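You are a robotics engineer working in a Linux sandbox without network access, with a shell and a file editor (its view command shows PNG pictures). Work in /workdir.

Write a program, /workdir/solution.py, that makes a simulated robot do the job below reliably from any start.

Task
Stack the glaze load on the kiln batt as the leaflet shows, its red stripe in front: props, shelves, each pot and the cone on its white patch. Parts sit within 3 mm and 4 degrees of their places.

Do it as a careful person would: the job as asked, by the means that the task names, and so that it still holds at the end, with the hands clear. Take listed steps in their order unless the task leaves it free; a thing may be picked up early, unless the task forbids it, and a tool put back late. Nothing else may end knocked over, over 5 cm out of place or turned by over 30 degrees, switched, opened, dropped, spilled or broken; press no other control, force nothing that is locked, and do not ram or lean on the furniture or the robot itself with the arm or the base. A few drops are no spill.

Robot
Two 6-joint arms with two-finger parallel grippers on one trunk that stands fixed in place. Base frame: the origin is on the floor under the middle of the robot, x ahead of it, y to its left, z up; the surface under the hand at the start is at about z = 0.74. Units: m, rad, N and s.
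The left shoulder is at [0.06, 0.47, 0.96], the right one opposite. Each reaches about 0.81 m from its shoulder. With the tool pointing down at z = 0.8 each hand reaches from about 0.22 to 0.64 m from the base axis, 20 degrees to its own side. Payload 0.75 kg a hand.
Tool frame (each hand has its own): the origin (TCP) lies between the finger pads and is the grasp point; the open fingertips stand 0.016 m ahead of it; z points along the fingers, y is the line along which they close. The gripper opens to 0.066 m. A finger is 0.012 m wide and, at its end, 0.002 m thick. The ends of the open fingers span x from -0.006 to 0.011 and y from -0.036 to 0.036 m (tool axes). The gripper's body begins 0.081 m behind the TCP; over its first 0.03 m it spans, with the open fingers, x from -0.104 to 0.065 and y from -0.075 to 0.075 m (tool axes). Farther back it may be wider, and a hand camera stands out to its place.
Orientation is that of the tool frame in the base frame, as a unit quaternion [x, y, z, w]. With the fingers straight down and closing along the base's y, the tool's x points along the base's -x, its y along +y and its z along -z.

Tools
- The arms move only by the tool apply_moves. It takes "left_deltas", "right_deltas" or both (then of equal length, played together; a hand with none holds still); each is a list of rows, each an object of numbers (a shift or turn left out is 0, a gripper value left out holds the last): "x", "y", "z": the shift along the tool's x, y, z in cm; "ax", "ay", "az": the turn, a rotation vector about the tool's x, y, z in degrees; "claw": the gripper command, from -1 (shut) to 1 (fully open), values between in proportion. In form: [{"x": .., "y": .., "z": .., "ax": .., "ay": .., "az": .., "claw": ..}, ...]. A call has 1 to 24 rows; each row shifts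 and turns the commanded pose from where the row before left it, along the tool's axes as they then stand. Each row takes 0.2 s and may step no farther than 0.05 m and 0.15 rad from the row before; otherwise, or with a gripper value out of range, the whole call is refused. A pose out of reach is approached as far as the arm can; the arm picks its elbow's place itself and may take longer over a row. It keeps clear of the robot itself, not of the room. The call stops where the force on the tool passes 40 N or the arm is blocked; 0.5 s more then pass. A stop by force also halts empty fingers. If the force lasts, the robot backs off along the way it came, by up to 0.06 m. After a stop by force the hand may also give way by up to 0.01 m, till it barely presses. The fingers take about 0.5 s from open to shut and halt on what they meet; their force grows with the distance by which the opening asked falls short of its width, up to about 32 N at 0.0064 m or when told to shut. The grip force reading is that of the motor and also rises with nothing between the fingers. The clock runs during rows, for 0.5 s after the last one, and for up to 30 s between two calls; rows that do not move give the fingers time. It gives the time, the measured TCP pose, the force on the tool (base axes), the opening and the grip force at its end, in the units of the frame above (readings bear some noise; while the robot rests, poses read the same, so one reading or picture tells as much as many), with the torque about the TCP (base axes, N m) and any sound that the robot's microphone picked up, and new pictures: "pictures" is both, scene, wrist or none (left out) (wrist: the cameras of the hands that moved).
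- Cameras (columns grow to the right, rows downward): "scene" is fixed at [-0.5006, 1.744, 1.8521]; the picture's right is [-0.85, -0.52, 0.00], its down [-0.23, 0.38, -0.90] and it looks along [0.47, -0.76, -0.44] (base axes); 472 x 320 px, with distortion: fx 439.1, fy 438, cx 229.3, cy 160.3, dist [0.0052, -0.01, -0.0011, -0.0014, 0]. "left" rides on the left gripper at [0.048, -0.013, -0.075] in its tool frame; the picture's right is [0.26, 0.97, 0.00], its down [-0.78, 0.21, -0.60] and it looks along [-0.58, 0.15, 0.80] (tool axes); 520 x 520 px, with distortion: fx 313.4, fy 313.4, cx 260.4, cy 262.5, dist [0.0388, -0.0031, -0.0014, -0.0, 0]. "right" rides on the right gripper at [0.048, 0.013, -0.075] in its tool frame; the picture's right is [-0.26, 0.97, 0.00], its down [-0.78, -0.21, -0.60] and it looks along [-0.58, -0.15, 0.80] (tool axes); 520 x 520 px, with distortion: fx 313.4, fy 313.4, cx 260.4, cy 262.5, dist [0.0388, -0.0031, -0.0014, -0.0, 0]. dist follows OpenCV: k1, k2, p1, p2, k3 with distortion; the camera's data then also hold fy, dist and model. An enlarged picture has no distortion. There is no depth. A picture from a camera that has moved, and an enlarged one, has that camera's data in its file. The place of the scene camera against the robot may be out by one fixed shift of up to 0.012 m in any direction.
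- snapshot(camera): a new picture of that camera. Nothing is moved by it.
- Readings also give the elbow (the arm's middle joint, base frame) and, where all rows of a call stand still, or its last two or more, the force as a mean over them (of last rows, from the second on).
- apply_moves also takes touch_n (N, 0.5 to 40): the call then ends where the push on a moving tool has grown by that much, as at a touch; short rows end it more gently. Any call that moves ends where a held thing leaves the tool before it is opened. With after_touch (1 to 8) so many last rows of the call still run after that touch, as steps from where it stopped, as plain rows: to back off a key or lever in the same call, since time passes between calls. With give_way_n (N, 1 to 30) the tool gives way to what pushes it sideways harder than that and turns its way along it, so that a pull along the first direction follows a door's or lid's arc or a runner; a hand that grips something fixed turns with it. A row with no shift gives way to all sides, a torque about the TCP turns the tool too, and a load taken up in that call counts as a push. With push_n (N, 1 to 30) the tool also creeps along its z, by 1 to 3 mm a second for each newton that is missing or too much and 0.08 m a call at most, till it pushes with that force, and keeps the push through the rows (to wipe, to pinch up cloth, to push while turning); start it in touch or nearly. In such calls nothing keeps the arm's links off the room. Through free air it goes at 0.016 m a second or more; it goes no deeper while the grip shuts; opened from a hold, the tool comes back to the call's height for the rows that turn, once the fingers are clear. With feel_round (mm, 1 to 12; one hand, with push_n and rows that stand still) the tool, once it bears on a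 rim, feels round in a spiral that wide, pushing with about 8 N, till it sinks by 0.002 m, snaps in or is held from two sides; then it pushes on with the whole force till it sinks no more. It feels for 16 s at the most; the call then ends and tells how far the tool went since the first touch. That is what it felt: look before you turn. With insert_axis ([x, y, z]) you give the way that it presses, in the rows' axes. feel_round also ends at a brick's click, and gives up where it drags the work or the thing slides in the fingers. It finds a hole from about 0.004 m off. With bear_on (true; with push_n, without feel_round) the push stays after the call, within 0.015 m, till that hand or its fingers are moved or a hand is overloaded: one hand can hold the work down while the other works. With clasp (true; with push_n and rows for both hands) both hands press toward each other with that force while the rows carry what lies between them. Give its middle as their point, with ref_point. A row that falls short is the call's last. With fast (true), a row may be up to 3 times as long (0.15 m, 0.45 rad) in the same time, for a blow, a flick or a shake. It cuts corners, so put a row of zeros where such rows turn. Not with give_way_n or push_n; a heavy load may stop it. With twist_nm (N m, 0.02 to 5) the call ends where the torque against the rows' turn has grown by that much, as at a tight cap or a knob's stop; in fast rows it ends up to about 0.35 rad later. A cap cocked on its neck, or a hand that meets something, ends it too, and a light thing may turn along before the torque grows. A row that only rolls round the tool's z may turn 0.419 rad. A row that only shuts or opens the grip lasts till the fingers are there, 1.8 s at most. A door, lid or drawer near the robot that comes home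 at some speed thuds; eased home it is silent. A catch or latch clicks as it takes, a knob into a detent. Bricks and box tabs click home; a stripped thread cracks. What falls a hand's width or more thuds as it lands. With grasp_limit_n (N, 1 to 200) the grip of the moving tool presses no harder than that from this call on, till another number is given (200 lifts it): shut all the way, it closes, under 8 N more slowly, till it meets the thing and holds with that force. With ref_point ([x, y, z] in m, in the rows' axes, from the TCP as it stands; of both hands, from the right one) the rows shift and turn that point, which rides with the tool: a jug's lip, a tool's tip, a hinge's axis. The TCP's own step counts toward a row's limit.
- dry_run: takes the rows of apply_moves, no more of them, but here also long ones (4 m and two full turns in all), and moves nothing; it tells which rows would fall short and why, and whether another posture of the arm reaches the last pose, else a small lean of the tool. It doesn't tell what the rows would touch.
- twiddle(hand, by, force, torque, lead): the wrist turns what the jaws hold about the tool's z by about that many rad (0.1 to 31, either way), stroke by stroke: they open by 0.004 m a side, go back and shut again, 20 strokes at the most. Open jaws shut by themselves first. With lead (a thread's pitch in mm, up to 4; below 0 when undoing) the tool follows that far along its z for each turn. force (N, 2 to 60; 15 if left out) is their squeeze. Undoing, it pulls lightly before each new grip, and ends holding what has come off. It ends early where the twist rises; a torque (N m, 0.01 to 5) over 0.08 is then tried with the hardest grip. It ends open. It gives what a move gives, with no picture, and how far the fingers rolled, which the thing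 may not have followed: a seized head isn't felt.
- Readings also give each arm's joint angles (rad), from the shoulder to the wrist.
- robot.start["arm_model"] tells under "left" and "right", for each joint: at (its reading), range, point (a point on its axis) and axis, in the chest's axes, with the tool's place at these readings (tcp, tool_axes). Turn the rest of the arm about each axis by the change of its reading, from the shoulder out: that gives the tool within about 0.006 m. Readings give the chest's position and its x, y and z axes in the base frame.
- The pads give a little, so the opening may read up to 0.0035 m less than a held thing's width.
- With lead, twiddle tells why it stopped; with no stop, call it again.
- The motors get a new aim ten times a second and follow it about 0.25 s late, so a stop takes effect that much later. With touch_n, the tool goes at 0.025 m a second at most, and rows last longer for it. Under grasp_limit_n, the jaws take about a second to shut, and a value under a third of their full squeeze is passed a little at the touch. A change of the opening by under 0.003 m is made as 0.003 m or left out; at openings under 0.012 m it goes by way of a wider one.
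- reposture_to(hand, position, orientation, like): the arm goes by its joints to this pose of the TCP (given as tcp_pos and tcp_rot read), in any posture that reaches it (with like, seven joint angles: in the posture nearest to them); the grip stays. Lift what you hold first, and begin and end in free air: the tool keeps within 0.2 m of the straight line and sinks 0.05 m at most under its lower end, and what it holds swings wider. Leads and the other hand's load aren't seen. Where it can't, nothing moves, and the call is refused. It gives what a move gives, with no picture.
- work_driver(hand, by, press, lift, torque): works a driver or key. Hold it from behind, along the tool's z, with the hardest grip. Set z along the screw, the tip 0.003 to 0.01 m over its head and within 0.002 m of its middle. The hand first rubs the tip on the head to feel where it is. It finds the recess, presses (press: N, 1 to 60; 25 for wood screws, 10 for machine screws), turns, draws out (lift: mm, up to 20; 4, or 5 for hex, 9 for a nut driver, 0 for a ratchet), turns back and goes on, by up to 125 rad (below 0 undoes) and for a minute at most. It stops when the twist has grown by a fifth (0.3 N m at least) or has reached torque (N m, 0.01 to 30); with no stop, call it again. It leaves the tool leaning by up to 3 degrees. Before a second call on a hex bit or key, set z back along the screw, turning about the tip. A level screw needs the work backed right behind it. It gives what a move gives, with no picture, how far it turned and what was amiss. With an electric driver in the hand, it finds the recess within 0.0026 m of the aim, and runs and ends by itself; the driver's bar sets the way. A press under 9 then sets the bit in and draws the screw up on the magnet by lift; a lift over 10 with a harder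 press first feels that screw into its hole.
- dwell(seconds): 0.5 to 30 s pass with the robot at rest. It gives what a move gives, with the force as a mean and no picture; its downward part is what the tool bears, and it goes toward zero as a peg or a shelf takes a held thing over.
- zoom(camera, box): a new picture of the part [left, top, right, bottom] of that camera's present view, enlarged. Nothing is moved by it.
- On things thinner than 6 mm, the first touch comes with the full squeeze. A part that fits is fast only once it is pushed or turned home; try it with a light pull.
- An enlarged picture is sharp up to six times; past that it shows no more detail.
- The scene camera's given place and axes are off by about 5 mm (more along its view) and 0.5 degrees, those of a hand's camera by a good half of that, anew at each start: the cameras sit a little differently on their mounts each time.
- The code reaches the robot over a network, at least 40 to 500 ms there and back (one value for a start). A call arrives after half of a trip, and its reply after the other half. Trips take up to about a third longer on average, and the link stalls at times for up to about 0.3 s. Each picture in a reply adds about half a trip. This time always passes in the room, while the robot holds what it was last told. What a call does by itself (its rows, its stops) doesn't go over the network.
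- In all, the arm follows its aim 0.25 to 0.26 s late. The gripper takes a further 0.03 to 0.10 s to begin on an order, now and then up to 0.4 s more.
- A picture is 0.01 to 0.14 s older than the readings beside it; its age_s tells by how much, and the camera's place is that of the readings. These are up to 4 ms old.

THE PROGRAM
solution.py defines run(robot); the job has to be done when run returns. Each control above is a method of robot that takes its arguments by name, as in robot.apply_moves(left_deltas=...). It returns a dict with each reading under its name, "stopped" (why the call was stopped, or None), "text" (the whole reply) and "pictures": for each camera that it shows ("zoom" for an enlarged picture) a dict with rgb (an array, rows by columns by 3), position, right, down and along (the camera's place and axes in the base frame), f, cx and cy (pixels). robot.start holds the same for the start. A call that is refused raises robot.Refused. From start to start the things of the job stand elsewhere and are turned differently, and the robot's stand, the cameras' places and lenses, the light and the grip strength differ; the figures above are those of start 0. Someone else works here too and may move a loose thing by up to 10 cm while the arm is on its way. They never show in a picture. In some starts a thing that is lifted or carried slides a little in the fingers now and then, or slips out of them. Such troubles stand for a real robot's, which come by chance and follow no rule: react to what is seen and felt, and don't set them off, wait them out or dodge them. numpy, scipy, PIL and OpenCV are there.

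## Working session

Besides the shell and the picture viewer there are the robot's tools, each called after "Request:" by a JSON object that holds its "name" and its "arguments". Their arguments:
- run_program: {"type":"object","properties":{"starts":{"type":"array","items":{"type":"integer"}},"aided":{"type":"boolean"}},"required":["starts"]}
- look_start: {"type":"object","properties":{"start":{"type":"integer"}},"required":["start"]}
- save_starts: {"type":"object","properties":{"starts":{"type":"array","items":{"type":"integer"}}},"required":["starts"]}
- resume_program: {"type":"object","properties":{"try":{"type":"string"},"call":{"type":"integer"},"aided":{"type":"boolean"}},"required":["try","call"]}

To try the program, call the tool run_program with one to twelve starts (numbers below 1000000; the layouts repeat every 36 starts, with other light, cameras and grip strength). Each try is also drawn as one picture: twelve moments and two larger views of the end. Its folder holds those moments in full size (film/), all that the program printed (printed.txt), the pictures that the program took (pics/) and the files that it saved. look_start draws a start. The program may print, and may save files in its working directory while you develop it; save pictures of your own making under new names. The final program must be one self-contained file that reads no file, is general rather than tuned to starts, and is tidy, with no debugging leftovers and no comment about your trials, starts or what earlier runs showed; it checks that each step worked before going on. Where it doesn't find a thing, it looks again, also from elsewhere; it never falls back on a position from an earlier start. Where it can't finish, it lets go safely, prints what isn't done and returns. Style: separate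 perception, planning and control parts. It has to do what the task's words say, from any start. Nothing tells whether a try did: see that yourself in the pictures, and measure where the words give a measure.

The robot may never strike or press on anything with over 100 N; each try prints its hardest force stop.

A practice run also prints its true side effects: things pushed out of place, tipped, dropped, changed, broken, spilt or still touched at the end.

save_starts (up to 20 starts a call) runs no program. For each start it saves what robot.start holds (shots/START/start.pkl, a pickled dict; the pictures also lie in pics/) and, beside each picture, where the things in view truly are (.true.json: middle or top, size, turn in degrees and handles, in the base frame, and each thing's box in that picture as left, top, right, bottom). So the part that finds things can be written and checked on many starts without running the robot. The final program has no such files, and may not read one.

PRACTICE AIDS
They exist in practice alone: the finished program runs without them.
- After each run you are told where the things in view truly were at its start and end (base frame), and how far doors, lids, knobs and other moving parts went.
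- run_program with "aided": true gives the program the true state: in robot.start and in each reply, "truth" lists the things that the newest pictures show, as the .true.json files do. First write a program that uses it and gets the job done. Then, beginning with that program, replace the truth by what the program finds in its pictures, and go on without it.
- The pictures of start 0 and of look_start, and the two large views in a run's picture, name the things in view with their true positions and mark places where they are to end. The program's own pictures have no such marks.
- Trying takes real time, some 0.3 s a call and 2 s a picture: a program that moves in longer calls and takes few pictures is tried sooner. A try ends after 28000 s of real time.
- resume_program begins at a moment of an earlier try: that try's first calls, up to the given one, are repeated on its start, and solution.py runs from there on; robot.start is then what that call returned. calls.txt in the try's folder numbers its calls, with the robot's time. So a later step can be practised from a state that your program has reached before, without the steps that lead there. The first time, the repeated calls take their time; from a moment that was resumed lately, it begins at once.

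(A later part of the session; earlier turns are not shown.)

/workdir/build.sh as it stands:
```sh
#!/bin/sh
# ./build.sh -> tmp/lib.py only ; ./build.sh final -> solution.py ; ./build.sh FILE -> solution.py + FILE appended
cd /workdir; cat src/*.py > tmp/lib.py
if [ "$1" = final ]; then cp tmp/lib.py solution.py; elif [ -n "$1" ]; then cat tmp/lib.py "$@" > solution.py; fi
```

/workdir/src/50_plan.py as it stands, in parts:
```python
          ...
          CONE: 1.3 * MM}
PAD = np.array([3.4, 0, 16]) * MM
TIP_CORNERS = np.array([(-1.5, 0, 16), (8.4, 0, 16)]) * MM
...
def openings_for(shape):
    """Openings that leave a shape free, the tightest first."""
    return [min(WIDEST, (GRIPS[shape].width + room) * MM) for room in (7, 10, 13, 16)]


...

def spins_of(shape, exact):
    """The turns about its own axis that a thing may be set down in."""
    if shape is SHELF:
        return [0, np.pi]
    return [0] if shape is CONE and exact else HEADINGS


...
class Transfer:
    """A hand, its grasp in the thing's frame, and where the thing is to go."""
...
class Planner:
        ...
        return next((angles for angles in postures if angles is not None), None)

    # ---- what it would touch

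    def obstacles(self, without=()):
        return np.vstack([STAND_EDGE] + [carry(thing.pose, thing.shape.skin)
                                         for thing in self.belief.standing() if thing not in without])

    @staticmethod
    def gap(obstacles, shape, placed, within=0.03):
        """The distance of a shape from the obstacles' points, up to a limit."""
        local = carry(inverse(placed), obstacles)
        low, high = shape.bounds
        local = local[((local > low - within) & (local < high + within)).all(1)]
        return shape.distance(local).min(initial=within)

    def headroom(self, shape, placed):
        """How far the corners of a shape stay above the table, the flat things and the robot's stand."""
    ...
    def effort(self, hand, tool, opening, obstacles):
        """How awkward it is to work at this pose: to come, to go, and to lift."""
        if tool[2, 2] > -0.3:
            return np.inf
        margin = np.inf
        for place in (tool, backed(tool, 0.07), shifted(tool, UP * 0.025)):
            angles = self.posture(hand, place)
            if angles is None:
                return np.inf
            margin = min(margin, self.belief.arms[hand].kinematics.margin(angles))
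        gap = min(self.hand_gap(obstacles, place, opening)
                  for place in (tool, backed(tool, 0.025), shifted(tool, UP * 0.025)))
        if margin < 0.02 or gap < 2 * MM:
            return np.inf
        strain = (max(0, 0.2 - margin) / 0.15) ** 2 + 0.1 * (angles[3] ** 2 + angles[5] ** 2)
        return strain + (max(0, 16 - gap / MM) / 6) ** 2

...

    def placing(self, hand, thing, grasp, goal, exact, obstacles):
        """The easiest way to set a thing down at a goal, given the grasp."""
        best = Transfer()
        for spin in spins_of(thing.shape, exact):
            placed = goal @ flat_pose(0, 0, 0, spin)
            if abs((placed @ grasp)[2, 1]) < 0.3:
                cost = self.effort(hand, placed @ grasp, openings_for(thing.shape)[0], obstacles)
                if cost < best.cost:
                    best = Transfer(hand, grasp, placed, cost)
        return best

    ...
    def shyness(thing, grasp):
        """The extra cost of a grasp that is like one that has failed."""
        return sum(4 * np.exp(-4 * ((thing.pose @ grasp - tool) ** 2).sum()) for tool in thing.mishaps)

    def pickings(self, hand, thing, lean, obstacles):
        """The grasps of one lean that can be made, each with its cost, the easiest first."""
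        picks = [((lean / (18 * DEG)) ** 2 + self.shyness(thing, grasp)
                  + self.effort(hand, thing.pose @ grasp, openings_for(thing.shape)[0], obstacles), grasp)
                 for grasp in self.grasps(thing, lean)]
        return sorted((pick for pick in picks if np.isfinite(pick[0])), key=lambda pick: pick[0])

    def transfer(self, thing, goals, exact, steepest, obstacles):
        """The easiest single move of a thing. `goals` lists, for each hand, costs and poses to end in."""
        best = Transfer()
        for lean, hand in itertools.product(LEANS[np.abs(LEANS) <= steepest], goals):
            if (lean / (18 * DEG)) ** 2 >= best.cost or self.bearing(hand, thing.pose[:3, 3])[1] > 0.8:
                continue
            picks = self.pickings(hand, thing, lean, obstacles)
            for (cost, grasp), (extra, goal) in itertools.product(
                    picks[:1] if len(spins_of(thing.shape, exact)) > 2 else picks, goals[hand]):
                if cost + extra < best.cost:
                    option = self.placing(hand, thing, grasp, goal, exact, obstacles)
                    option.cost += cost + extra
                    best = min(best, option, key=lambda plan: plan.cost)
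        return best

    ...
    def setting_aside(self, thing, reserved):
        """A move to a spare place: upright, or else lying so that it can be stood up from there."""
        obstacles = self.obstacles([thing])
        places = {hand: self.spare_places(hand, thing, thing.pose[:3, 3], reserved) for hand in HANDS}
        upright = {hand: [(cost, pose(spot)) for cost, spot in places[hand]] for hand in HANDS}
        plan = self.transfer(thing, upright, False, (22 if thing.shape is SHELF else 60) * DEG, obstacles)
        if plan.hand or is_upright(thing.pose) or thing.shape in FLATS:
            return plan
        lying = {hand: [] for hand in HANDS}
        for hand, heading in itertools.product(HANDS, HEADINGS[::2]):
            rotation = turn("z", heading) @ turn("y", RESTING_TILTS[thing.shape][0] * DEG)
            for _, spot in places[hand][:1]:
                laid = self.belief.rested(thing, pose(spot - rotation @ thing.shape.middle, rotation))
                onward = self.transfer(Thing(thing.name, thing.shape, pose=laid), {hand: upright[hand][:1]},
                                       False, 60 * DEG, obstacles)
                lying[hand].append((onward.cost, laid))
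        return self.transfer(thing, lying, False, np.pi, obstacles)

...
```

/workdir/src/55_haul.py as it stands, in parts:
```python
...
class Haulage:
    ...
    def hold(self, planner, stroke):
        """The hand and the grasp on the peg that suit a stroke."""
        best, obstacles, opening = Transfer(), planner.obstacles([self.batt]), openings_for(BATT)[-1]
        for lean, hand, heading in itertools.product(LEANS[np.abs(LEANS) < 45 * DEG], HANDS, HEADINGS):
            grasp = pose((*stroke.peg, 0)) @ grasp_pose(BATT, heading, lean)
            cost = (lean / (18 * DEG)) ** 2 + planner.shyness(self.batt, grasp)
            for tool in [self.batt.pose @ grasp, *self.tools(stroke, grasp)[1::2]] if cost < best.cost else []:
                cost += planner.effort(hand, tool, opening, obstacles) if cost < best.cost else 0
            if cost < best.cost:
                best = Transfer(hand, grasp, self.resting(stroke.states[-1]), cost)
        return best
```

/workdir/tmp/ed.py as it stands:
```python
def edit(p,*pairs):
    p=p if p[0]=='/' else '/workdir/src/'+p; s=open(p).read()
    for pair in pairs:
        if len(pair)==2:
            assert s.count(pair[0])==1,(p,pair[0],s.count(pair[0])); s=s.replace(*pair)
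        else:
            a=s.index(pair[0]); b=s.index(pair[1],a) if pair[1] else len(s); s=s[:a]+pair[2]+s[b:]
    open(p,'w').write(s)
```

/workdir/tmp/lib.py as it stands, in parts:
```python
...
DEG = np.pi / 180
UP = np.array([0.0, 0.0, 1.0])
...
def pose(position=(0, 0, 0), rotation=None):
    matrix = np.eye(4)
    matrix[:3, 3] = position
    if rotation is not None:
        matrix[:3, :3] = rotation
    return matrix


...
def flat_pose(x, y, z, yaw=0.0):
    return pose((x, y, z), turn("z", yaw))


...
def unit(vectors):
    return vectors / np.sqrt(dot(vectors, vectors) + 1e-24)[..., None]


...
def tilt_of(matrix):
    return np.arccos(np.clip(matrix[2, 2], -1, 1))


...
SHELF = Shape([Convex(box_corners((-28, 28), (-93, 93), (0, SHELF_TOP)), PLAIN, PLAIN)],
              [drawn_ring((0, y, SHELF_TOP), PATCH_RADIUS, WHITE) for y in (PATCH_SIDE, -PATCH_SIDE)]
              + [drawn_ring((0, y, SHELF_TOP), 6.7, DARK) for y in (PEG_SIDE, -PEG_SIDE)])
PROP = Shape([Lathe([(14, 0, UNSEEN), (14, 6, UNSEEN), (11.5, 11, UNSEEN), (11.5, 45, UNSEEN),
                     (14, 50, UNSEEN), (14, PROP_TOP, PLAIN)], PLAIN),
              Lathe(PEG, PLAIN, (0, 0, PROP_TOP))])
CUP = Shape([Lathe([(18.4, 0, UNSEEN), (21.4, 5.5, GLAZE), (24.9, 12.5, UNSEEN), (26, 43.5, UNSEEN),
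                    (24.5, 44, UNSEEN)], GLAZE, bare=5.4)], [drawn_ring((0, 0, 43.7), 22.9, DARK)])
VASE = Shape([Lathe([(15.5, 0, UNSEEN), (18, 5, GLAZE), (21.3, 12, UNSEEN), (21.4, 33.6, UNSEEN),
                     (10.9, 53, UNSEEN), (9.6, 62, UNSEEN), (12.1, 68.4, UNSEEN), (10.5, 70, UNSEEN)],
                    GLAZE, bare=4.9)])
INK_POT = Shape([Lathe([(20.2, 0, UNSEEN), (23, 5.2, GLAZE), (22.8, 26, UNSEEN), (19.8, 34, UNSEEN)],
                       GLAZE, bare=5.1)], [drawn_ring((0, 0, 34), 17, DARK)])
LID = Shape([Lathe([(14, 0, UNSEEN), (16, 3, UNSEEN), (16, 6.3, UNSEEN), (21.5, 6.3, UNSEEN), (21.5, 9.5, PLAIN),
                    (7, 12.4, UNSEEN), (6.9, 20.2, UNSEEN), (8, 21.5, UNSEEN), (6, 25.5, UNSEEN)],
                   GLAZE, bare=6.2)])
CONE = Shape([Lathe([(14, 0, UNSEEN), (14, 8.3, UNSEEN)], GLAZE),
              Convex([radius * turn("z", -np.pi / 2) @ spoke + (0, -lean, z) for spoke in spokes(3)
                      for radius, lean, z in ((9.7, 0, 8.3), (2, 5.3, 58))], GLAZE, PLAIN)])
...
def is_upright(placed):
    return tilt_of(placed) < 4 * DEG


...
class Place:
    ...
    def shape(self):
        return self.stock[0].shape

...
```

```bash
cd /workdir && python - <<'EOF'
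import sys; sys.path.insert(0,'tmp')
from ed import edit
edit('50_plan.py',
('PAD = np.array','''# From how far a tilt a shape that is let go surely drops onto its foot.
ROCKS = {PROP: 9 * DEG, CUP: 22 * DEG, VASE: 10 * DEG, INK_POT: 28 * DEG, LID: 30 * DEG, CONE: 30 * DEG, SHELF: 0.0}
PAD = np.array'''),
('def spins_of','''def lean_of(tool):
    """The angle between the fingers and straight down."""
    return np.pi - tilt_of(tool)


def lean_cost(lean):
    return (lean / (25 * DEG)) ** 2


def spins_of'''),
("        return strain + (max(0, 16","        return strain + lean_cost(lean_of(tool)) + (max(0, 16"),
('    def placing(self','    @staticmethod\n    def shyness','''    def tipped(self, thing, placed, grasp):
        """An upright pose, tilted as far as is safe where that spares the tool a steep lean."""
        tool = placed @ grasp
        tilt = np.clip(lean_of(tool) - 30 * DEG, 0, ROCKS[thing.shape])
        if not tilt or not is_upright(placed):
            return placed
        rotation = Rotation.from_rotvec(unit(np.cross(tool[:3, 2], -UP)) * tilt).as_matrix() @ placed[:3, :3]
        return pose(placed[:3, 3] - UP * (thing.shape.skin @ rotation[2]).min(), rotation)

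    def placing(self, hand, thing, grasp, goal, exact, obstacles):
        """The easiest way to set a thing down at a goal, given the grasp."""
        best = Transfer()
        for spin in spins_of(thing.shape, exact):
            placed = goal @ flat_pose(0, 0, 0, spin)
            if abs((placed @ grasp)[2, 1]) < 0.3:
                placed = placed if exact else self.tipped(thing, placed, grasp)
                cost = self.effort(hand, placed @ grasp, openings_for(thing.shape)[0], obstacles)
                if cost < best.cost:
                    best = Transfer(hand, grasp, placed, cost)
        return best

'''),
('''        picks = [((lean / (18 * DEG)) ** 2 + self.shyness(thing, grasp)
''','''        picks = [(self.shyness(thing, grasp)
'''),
("            if (lean / (18 * DEG)) ** 2 >= best.cost or","            if lean_cost(abs(lean) - tilt_of(thing.pose)) >= best.cost or"),
("(22 if thing.shape is SHELF else 60) * DEG","(22 if thing.shape is SHELF else 80) * DEG"),
("False, 60 * DEG, obstacles)","False, 80 * DEG, obstacles)"))
edit('55_haul.py',("cost = (lean / (18 * DEG)) ** 2 + planner.shyness(self.batt, grasp)","cost = planner.shyness(self.batt, grasp) + 0.1 * lean_cost(lean)"),
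("if cost < best.cost else []:","if 3 * lean_cost(lean) < best.cost else []:"))
EOF
./build.sh tmp/dev.py; cd tmp && (timeout 500 python t7.py 1 60 > o1.txt 2>&1 & timeout 500 python t7.py 2 60 > o2.txt 2>&1; wait; cat o1.txt o2.txt)
```

```text
pink cup tilt 88 at [ 0.58 -0.17] head 58 gap 9 ['NONE'] 3
prop tilt 90 at [0.48 0.  ] head 8 gap 28 ['NONE'] 2
prop tilt 90 at [0.24 0.42] head 101 gap 20 ['NONE'] 2
yellow vase tilt 90 at [0.25 0.22] head 116 gap 20 ['NONE'] 3
prop tilt 90 at [0.22 0.29] head 127 gap 20 ['NONE'] 1
lid tilt 135 at [ 0.27 -0.2 ] head 26 gap 20 ['NONE'] 0
prop tilt 90 at [ 0.6  -0.08] head 154 gap 28 ['NONE'] 2
done
ink pot tilt 90 at [0.22 0.3 ] head 45 gap 20 ['NONE'] 3
lid tilt 135 at [ 0.41 -0.44] head 147 gap 90 ['NONE'] 0
prop tilt 90 at [0.45 0.17] head -124 gap 2 ['NONE'] 2
pink cup tilt 88 at [0.24 0.3 ] head 79 gap 20 ['NONE'] 3
prop tilt 90 at [0.24 0.22] head 95 gap 20 ['NONE'] 1
green cup tilt 88 at [ 0.22 -0.16] head 87 gap 20 ['NONE'] 3
lid tilt 135 at [0.38 0.19] head 172 gap 20 ['NONE'] 0
green cup tilt 88 at [0.25 0.21] head 131 gap 20 ['NONE'] 3
cone tilt 99 at [ 0.33 -0.12] head 57 gap 10 ['NONE'] 3
done
```

Request:
{"name": "run_program", "arguments": {"starts": [76,78,80,81,83,88,91,94,96,100,102,105], "aided": true}}

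```text
start 76: the simulator could not run this start; take another

start 78: the program ran to its end; ended at 2327 s after 673 calls; force stops 1, the hardest at 40 N; side effects: order leaflet was pushed out of place; picture: runs/015_start78/film.png
truly, at the start (base frame, m): kiln batt with a red stripe middle [0.446, 0.021, 0.763], turned -13.0 degrees; kiln prop middle [0.415, 0.434, 0.754], turned -3.0 degrees; kiln prop middle [0.405, 0.27, 0.784], turned -90.0 degrees; kiln prop middle [0.405, 0.21, 0.784], turned -90.0 degrees; kiln prop middle [0.405, 0.15, 0.784], turned -90.0 degrees; half shelf middle [0.596, 0.227, 0.757], turned -81.0 degrees; half shelf middle [0.485, 0.24, 0.757], turned -90.0 degrees; pink tea cup middle [0.347, -0.232, 0.767], turned 58.0 degrees; green tea cup middle [0.374, -0.147, 0.774], turned -85.0 degrees; blue bud vase middle [0.438, -0.425, 0.775], turned 131.0 degrees; yellow bud vase middle [0.522, -0.462, 0.761], turned -6.0 degrees; purple ink pot middle [0.496, -0.112, 0.769], turned -3.0 degrees; ink pot lid middle [0.454, -0.229, 0.765], turned -144.0 degrees; witness cone middle [0.425, -0.311, 0.781], turned 103.0 degrees; ware board middle [0.525, 0.0, 0.746], turned -90.0 degrees
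truly, at the end (base frame, m): kiln batt with a red stripe middle [0.272, 0.006, 0.751], turned -90.0 degrees; kiln prop middle [0.415, 0.434, 0.754], turned -3.0 degrees; kiln prop middle [0.239, 0.08, 0.786], turned -102.0 degrees; kiln prop middle [0.305, -0.068, 0.786], turned -116.0 degrees; kiln prop middle [0.307, 0.079, 0.786], turned -102.0 degrees; half shelf middle [0.596, 0.227, 0.757], turned -81.0 degrees; half shelf middle [0.485, 0.24, 0.757], turned -90.0 degrees; pink tea cup middle [0.347, -0.232, 0.767], turned 58.0 degrees; green tea cup middle [0.374, -0.147, 0.774], turned -85.0 degrees; blue bud vase middle [0.438, -0.425, 0.775], turned 131.0 degrees; yellow bud vase middle [0.522, -0.462, 0.761], turned -6.0 degrees; purple ink pot middle [0.496, -0.112, 0.769], turned -3.0 degrees; ink pot lid middle [0.454, -0.229, 0.765], turned -144.0 degrees; witness cone middle [0.425, -0.311, 0.781], turned 103.0 degrees
Not done, because the prop is nowhere to be seen. Not in place: prop, green cup, pink cup, half shelf, half shelf, blue vase, yellow vase, ink pot, cone, lid.

start 80: the program ran to its end; ended at 1908 s after 781 calls; force stops 0; side effects: none; picture: runs/015_start80/film.png
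truly, at the start (base frame, m): kiln batt with a red stripe middle [0.505, 0.05, 0.763], turned -90.0 degrees; kiln prop middle [0.462, 0.451, 0.772], turned 105.0 degrees; kiln prop middle [0.452, 0.33, 0.784], turned 58.0 degrees; kiln prop middle [0.455, 0.26, 0.784], turned -90.0 degrees; kiln prop middle [0.465, 0.201, 0.784], turned -45.0 degrees; half shelf middle [0.625, 0.29, 0.757], turned -90.0 degrees; half shelf middle [0.535, 0.29, 0.757], turned -90.0 degrees; pink tea cup middle [0.389, 0.058, 0.762], turned 31.0 degrees; green tea cup middle [0.369, -0.083, 0.764], turned 77.0 degrees; blue bud vase middle [0.361, -0.251, 0.775], turned 45.0 degrees; yellow bud vase middle [0.548, -0.414, 0.761], turned 151.0 degrees; purple ink pot middle [0.547, -0.11, 0.769], turned -90.0 degrees; ink pot lid middle [0.704, -0.195, 0.765], turned 24.0 degrees; witness cone middle [0.449, -0.321, 0.781], turned -44.0 degrees; ware board middle [0.575, 0.05, 0.746], turned -90.0 degrees
truly, at the end (base frame, m): kiln batt with a red stripe middle [0.316, 0.009, 0.751], turned -91.0 degrees; kiln prop middle [0.281, -0.065, 0.786], turned 45.0 degrees; kiln prop middle [0.283, 0.083, 0.786], turned 28.0 degrees; kiln prop middle [0.349, -0.066, 0.786], turned -131.0 degrees; kiln prop middle [0.351, 0.082, 0.786], turned -63.0 degrees; half shelf middle [0.283, 0.009, 0.815], turned -91.0 degrees; half shelf middle [0.35, 0.008, 0.815], turned -91.0 degrees; pink tea cup middle [0.35, 0.009, 0.776], turned 49.0 degrees; green tea cup middle [0.282, 0.009, 0.776], turned 129.0 degrees; blue bud vase middle [0.351, 0.04, 0.855], turned 12.0 degrees; yellow bud vase middle [0.35, -0.023, 0.855], turned 67.0 degrees; purple ink pot middle [0.283, 0.04, 0.837],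 turned -89.0 degrees; ink pot lid middle [0.283, 0.04, 0.86], turned 106.0 degrees; witness cone middle [0.282, -0.022, 0.849], turned -90.0 degrees
The load is stacked.

start 81: the simulator could not run this start; take another

start 83: the program ran to its end; ended at 1515 s after 559 calls; force stops 0; side effects: none; picture: runs/015_start83/film.png
truly, at the start (base frame, m): kiln batt with a red stripe middle [0.465, 0.154, 0.763], turned -91.0 degrees; kiln prop middle [0.423, 0.528, 0.784], turned 1.0 degrees; kiln prop middle [0.418, 0.424, 0.784], turned -91.0 degrees; kiln prop middle [0.428, 0.364, 0.784], turned 107.0 degrees; kiln prop middle [0.417, 0.304, 0.784], turned -91.0 degrees; half shelf middle [0.588, 0.392, 0.757], turned -91.0 degrees; half shelf middle [0.498, 0.393, 0.757], turned -91.0 degrees; pink tea cup middle [0.387, -0.08, 0.774], turned 59.0 degrees; green tea cup middle [0.352, 0.336, 0.762], turned 25.0 degrees; blue bud vase middle [0.616, -0.307, 0.762], turned -1.0 degrees; yellow bud vase middle [0.671, -0.136, 0.787], turned 60.0 degrees; purple ink pot middle [0.505, -0.007, 0.769], turned -91.0 degrees; ink pot lid middle [0.502, -0.092, 0.765], turned -91.0 degrees; witness cone middle [0.398, -0.208, 0.781], turned -79.0 degrees; ware board middle [0.535, 0.153, 0.746], turned -91.0 degrees
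truly, at the end (base frame, m): kiln batt with a red stripe middle [0.291, 0.008, 0.751], turned -91.0 degrees; kiln prop middle [0.256, -0.065, 0.786], turned -9.0 degrees; kiln prop middle [0.259, 0.082, 0.786], turned -131.0 degrees; kiln prop middle [0.324, -0.067, 0.786], turned 32.0 degrees; kiln prop middle [0.327, 0.08, 0.786], turned -116.0 degrees; half shelf middle [0.257, 0.008, 0.815], turned -91.0 degrees; half shelf middle [0.326, 0.006, 0.815], turned -91.0 degrees; pink tea cup middle [0.325, 0.007, 0.776], turned 71.0 degrees; green tea cup middle [0.256, 0.009, 0.776], turned 38.0 degrees; blue bud vase middle [0.327, 0.038, 0.855], turned 171.0 degrees; yellow bud vase middle [0.325, -0.024, 0.855], turned 145.0 degrees; purple ink pot middle [0.258, 0.039, 0.837], turned -97.0 degrees; ink pot lid middle [0.258, 0.039, 0.86], turned -15.0 degrees; witness cone middle [0.256, -0.023, 0.849], turned -90.0 degrees
The load is stacked.

start 88: the program ran to its end; ended at 1767 s after 688 calls; force stops 0; side effects: none; picture: runs/015_start88/film.png
truly, at the start (base frame, m): kiln batt with a red stripe middle [0.454, 0.063, 0.763], turned -78.0 degrees; kiln prop middle [0.411, 0.396, 0.784], turned -55.0 degrees; kiln prop middle [0.405, 0.32, 0.784], turned -90.0 degrees; kiln prop middle [0.405, 0.26, 0.784], turned -90.0 degrees; kiln prop middle [0.405, 0.2, 0.784], turned -90.0 degrees; half shelf middle [0.575, 0.29, 0.757], turned -90.0 degrees; half shelf middle [0.485, 0.29, 0.757], turned -90.0 degrees; pink tea cup middle [0.317, -0.194, 0.762], turned -134.0 degrees; green tea cup middle [0.318, -0.104, 0.764], turned -83.0 degrees; blue bud vase middle [0.309, -0.272, 0.775], turned 175.0 degrees; yellow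 bud vase middle [0.372, -0.352, 0.775], turned 99.0 degrees; purple ink pot middle [0.497, -0.11, 0.769], turned -90.0 degrees; ink pot lid middle [0.452, -0.183, 0.765], turned 173.0 degrees; witness cone middle [0.392, -0.229, 0.781], turned 153.0 degrees; ware board middle [0.525, 0.05, 0.746], turned -90.0 degrees
truly, at the end (base frame, m): kiln batt with a red stripe middle [0.294, -0.005, 0.751], turned -89.0 degrees; kiln prop middle [0.261, -0.08, 0.786], turned -93.0 degrees; kiln prop middle [0.259, 0.068, 0.786], turned -130.0 degrees; kiln prop middle [0.329, -0.079, 0.786], turned -117.0 degrees; kiln prop middle [0.327, 0.069, 0.786], turned -107.0 degrees; half shelf middle [0.26, -0.006, 0.815], turned -89.0 degrees; half shelf middle [0.328, -0.005, 0.815], turned -89.0 degrees; pink tea cup middle [0.327, -0.004, 0.776], turned 9.0 degrees; green tea cup middle [0.259, -0.005, 0.776], turned 175.0 degrees; blue bud vase middle [0.328, 0.027, 0.855], turned -173.0 degrees; yellow bud vase middle [0.329, -0.035, 0.855], turned 156.0 degrees; purple ink pot middle [0.259, 0.024, 0.837], turned -138.0 degrees; ink pot lid middle [0.259, 0.024, 0.86], turned 143.0 degrees; witness cone middle [0.26, -0.038, 0.849], turned -90.0 degrees
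The load is stacked.

start 91: the simulator could not run this start; take another

start 94: the program ran to its end; ended at 741 s after 278 calls; force stops 0; side effects: none; picture: runs/015_start94/film.png
truly, at the start (base frame, m): kiln batt with a red stripe middle [0.505, -0.05, 0.763], turned -90.0 degrees; kiln prop middle [0.461, 0.323, 0.784], turned -163.0 degrees; kiln prop middle [0.455, 0.22, 0.784], turned -90.0 degrees; kiln prop middle [0.475, 0.149, 0.784], turned -118.0 degrees; kiln prop middle [0.455, 0.1, 0.784], turned -90.0 degrees; half shelf middle [0.625, 0.19, 0.757], turned -90.0 degrees; half shelf middle [0.535, 0.19, 0.757], turned -90.0 degrees; pink tea cup middle [0.356, -0.267, 0.762], turned -69.0 degrees; green tea cup middle [0.38, 0.023, 0.762], turned -16.0 degrees; blue bud vase middle [0.398, -0.362, 0.775], turned -135.0 degrees; yellow bud vase middle [0.561, -0.463, 0.775], turned 6.0 degrees; purple ink pot middle [0.547, -0.21, 0.769], turned -90.0 degrees; ink pot lid middle [0.626, -0.297, 0.765], turned 72.0 degrees; witness cone middle [0.45, -0.477, 0.75], turned 9.0 degrees; ware board middle [0.575, -0.05, 0.746], turned -90.0 degrees
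truly, at the end (base frame, m): kiln batt with a red stripe middle [0.314, -0.002, 0.751], turned -91.0 degrees; kiln prop middle [0.461, 0.323, 0.784], turned -163.0 degrees; kiln prop middle [0.386, 0.189, 0.754], turned 34.0 degrees; kiln prop middle [0.476, 0.152, 0.784], turned -124.0 degrees; kiln prop middle [0.481, 0.436, 0.754], turned 116.0 degrees; half shelf middle [0.625, 0.19, 0.757], turned -90.0 degrees; half shelf middle [0.535, 0.19, 0.757], turned -90.0 degrees; pink tea cup middle [0.356, -0.267, 0.762], turned -69.0 degrees; green tea cup middle [0.331, 0.199, 0.762], turned -8.0 degrees; blue bud vase middle [0.398, -0.362, 0.775], turned -135.0 degrees; yellow bud vase middle [0.561, -0.463, 0.775], turned 6.0 degrees; purple ink pot middle [0.547, -0.21, 0.769], turned -90.0 degrees; ink pot lid middle [0.626, -0.297, 0.765], turned 72.0 degrees; witness cone middle [0.45, -0.477, 0.75], turned 9.0 degrees; carton leaflet middle [0.62, 0.686, 0.873], turned 180.0 degrees
Not done, because the prop can't be taken where it is. Not in place: prop, prop, prop, prop, green cup, pink cup, half shelf, half shelf, blue vase, yellow vase, ink pot, cone, lid.

start 96: the program ran to its end; ended at 1311 s after 515 calls; force stops 0; side effects: none; picture: runs/015_start96/film.png
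truly, at the start (base frame, m): kiln batt with a red stripe middle [0.447, -0.001, 0.763], turned 145.0 degrees; kiln prop middle [0.396, 0.322, 0.784], turned -166.0 degrees; kiln prop middle [0.388, 0.273, 0.784], turned -122.0 degrees; kiln prop middle [0.402, 0.219, 0.784], turned -91.0 degrees; kiln prop middle [0.401, 0.159, 0.784], turned -91.0 degrees; half shelf middle [0.573, 0.247, 0.757], turned -91.0 degrees; half shelf middle [0.483, 0.248, 0.757], turned -91.0 degrees; pink tea cup middle [0.337, -0.232, 0.767], turned -3.0 degrees; green tea cup middle [0.401, -0.151, 0.774], turned -91.0 degrees; blue bud vase middle [0.586, -0.321, 0.787], turned 22.0 degrees; yellow bud vase middle [0.48, -0.411, 0.775], turned -82.0 degrees; purple ink pot middle [0.488, -0.152, 0.769], turned -91.0 degrees; ink pot lid middle [0.485, -0.237, 0.765], turned -91.0 degrees; witness cone middle [0.399, -0.316, 0.781], turned -91.0 degrees; ware board middle [0.519, 0.007, 0.746], turned -91.0 degrees
truly, at the end (base frame, m): kiln batt with a red stripe middle [0.274, 0.005, 0.751], turned -90.0 degrees; kiln prop middle [0.24, -0.069, 0.786], turned -144.0 degrees; kiln prop middle [0.241, 0.079, 0.786], turned -75.0 degrees; kiln prop middle [0.308, -0.07, 0.786], turned -151.0 degrees; kiln prop middle [0.309, 0.079, 0.786], turned -108.0 degrees; half shelf middle [0.241, 0.004, 0.815], turned 90.0 degrees; half shelf middle [0.309, 0.004, 0.815], turned -90.0 degrees; pink tea cup middle [0.308, 0.005, 0.776], turned 28.0 degrees; blue bud vase middle [0.309, 0.035, 0.855], turned 27.0 degrees; yellow bud vase middle [0.309, -0.026, 0.855], turned -9.0 degrees; purple ink pot middle [0.24, 0.035, 0.837], turned -134.0 degrees; ink pot lid middle [0.24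, 0.035, 0.86], turned -106.0 degrees; witness cone middle [0.24, -0.026, 0.849], turned -90.0 degrees; carton leaflet middle [0.57, 0.736, 0.873], turned 180.0 degrees
The load is stacked.

start 100: the program ran to its end; ended at 1689 s after 683 calls; force stops 0; side effects: none; picture: runs/015_start100/film.png
truly, at the start (base frame, m): kiln batt with a red stripe middle [0.505, 0.1, 0.763], turned -90.0 degrees; kiln prop middle [0.451, 0.514, 0.754], turned 175.0 degrees; kiln prop middle [0.455, 0.37, 0.784], turned -90.0 degrees; kiln prop middle [0.455, 0.31, 0.784], turned -90.0 degrees; kiln prop middle [0.455, 0.25, 0.784], turned -90.0 degrees; half shelf middle [0.625, 0.34, 0.757], turned -90.0 degrees; half shelf middle [0.535, 0.34, 0.757], turned -90.0 degrees; pink tea cup middle [0.365, 0.014, 0.762], turned -67.0 degrees; green tea cup middle [0.43, -0.075, 0.774], turned -17.0 degrees; blue bud vase middle [0.585, -0.209, 0.787], turned 157.0 degrees; yellow bud vase middle [0.695, -0.215, 0.787], turned -32.0 degrees; purple ink pot middle [0.529, -0.057, 0.769], turned 135.0 degrees; ink pot lid middle [0.619, -0.131, 0.765], turned 78.0 degrees; witness cone middle [0.464, -0.31, 0.769], turned 119.0 degrees; ware board middle [0.575, 0.1, 0.746], turned -90.0 degrees
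truly, at the end (base frame, m): kiln batt with a red stripe middle [0.312, 0.007, 0.751], turned -88.0 degrees; kiln prop middle [0.282, -0.068, 0.786], turned 13.0 degrees; kiln prop middle [0.275, 0.08, 0.786], turned -123.0 degrees; kiln prop middle [0.35, -0.066, 0.786], turned 50.0 degrees; kiln prop middle [0.343, 0.082, 0.786], turned -110.0 degrees; half shelf middle [0.278, 0.006, 0.815], turned -88.0 degrees; half shelf middle [0.347, 0.008, 0.815], turned 92.0 degrees; pink tea cup middle [0.346, 0.008, 0.776], turned -85.0 degrees; green tea cup middle [0.277, 0.006, 0.776], turned -62.0 degrees; blue bud vase middle [0.346, 0.038, 0.855], turned -162.0 degrees; yellow bud vase middle [0.348, -0.024, 0.855], turned 37.0 degrees; purple ink pot middle [0.277, 0.037, 0.837], turned 140.0 degrees; ink pot lid middle [0.277, 0.037, 0.86], turned 131.0 degrees; witness cone middle [0.28, -0.026, 0.849], turned -87.0 degrees
The load is stacked.

start 102: the simulator could not run this start; take another

start 105: the program did not end by itself; ended at 104 s after 28 calls; force stops 0; side effects: none; picture: runs/015_start105/film.png
truly, at the start (base frame, m): kiln batt with a red stripe middle [0.449, 0.045, 0.763], turned 7.0 degrees; kiln prop middle [0.398, 0.419, 0.754], turned 174.0 degrees; kiln prop middle [0.405, 0.27, 0.784], turned -90.0 degrees; kiln prop middle [0.405, 0.21, 0.784], turned -90.0 degrees; kiln prop middle [0.405, 0.15, 0.784], turned -90.0 degrees; half shelf middle [0.575, 0.24, 0.757], turned -90.0 degrees; half shelf middle [0.485, 0.24, 0.757], turned -90.0 degrees; pink tea cup middle [0.41, -0.245, 0.774], turned -90.0 degrees; green tea cup middle [0.342, -0.19, 0.762], turned -100.0 degrees; blue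 bud vase middle [0.421, -0.411, 0.775], turned -27.0 degrees; yellow bud vase middle [0.334, -0.389, 0.775], turned -65.0 degrees; purple ink pot middle [0.488, -0.188, 0.769], turned -111.0 degrees; ink pot lid middle [0.631, -0.25, 0.765], turned 24.0 degrees; witness cone middle [0.397, -0.331, 0.781], turned 155.0 degrees; ware board middle [0.525, 0.0, 0.746], turned -90.0 degrees
truly, at the end (base frame, m): kiln batt with a red stripe middle [0.449, 0.045, 0.763], turned 7.0 degrees; kiln prop middle [0.398, 0.419, 0.754], turned 174.0 degrees; kiln prop middle [0.405, 0.27, 0.784], turned -90.0 degrees; kiln prop middle [0.405, 0.15, 0.784], turned -90.0 degrees; half shelf middle [0.575, 0.24, 0.757], turned -90.0 degrees; half shelf middle [0.485, 0.24, 0.757], turned -90.0 degrees; pink tea cup middle [0.41, -0.245, 0.774], turned -90.0 degrees; green tea cup middle [0.342, -0.19, 0.762], turned -100.0 degrees; blue bud vase middle [0.421, -0.411, 0.775], turned -27.0 degrees; yellow bud vase middle [0.334, -0.389, 0.775], turned -65.0 degrees; purple ink pot middle [0.488, -0.188, 0.769], turned -111.0 degrees; ink pot lid middle [0.631, -0.25, 0.765], turned 24.0 degrees; witness cone middle [0.397, -0.331, 0.781], turned 155.0 degrees; glaze load leaflet middle [0.801, 0.228, 0.873], turned -91.0 degrees; ware board middle [0.525, 0.0, 0.746], turned -90.0 degrees
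```

```bash
cd /workdir; ls; wc -l src/*.py tmp/dev.py; ls runs | tail -30; free -m
```

```text
build.sh
pics
runs
shots
solution.py
src
start0
tmp
   173 src/00_head.py
   227 src/10_shapes.py
    78 src/11_dims.py
   208 src/20_view.py
   200 src/30_belief.py
   346 src/40_eyes.py
   112 src/48_leaflet.py
   327 src/50_plan.py
   139 src/55_haul.py
   122 src/60_hand.py
   338 src/70_skills.py
   225 src/80_job.py
    97 tmp/dev.py
  2592 total
010_start13
010_start22
010_start24
010_start30
010_start33
010_start4
010_start6
010_start8
010_start9
011_start7
012_start14
012_start3
012_start7
013_start10
013_start31
014_start0
014_start2
014_start7
015_start100
015_start102
015_start105
015_start76
015_start78
015_start80
015_start81
015_start83
015_start88
015_start91
015_start94
015_start96
               total        used        free      shared  buff/cache   available
Mem:            3984         358        3610          13         243        3626
Swap:              0           0           0
```

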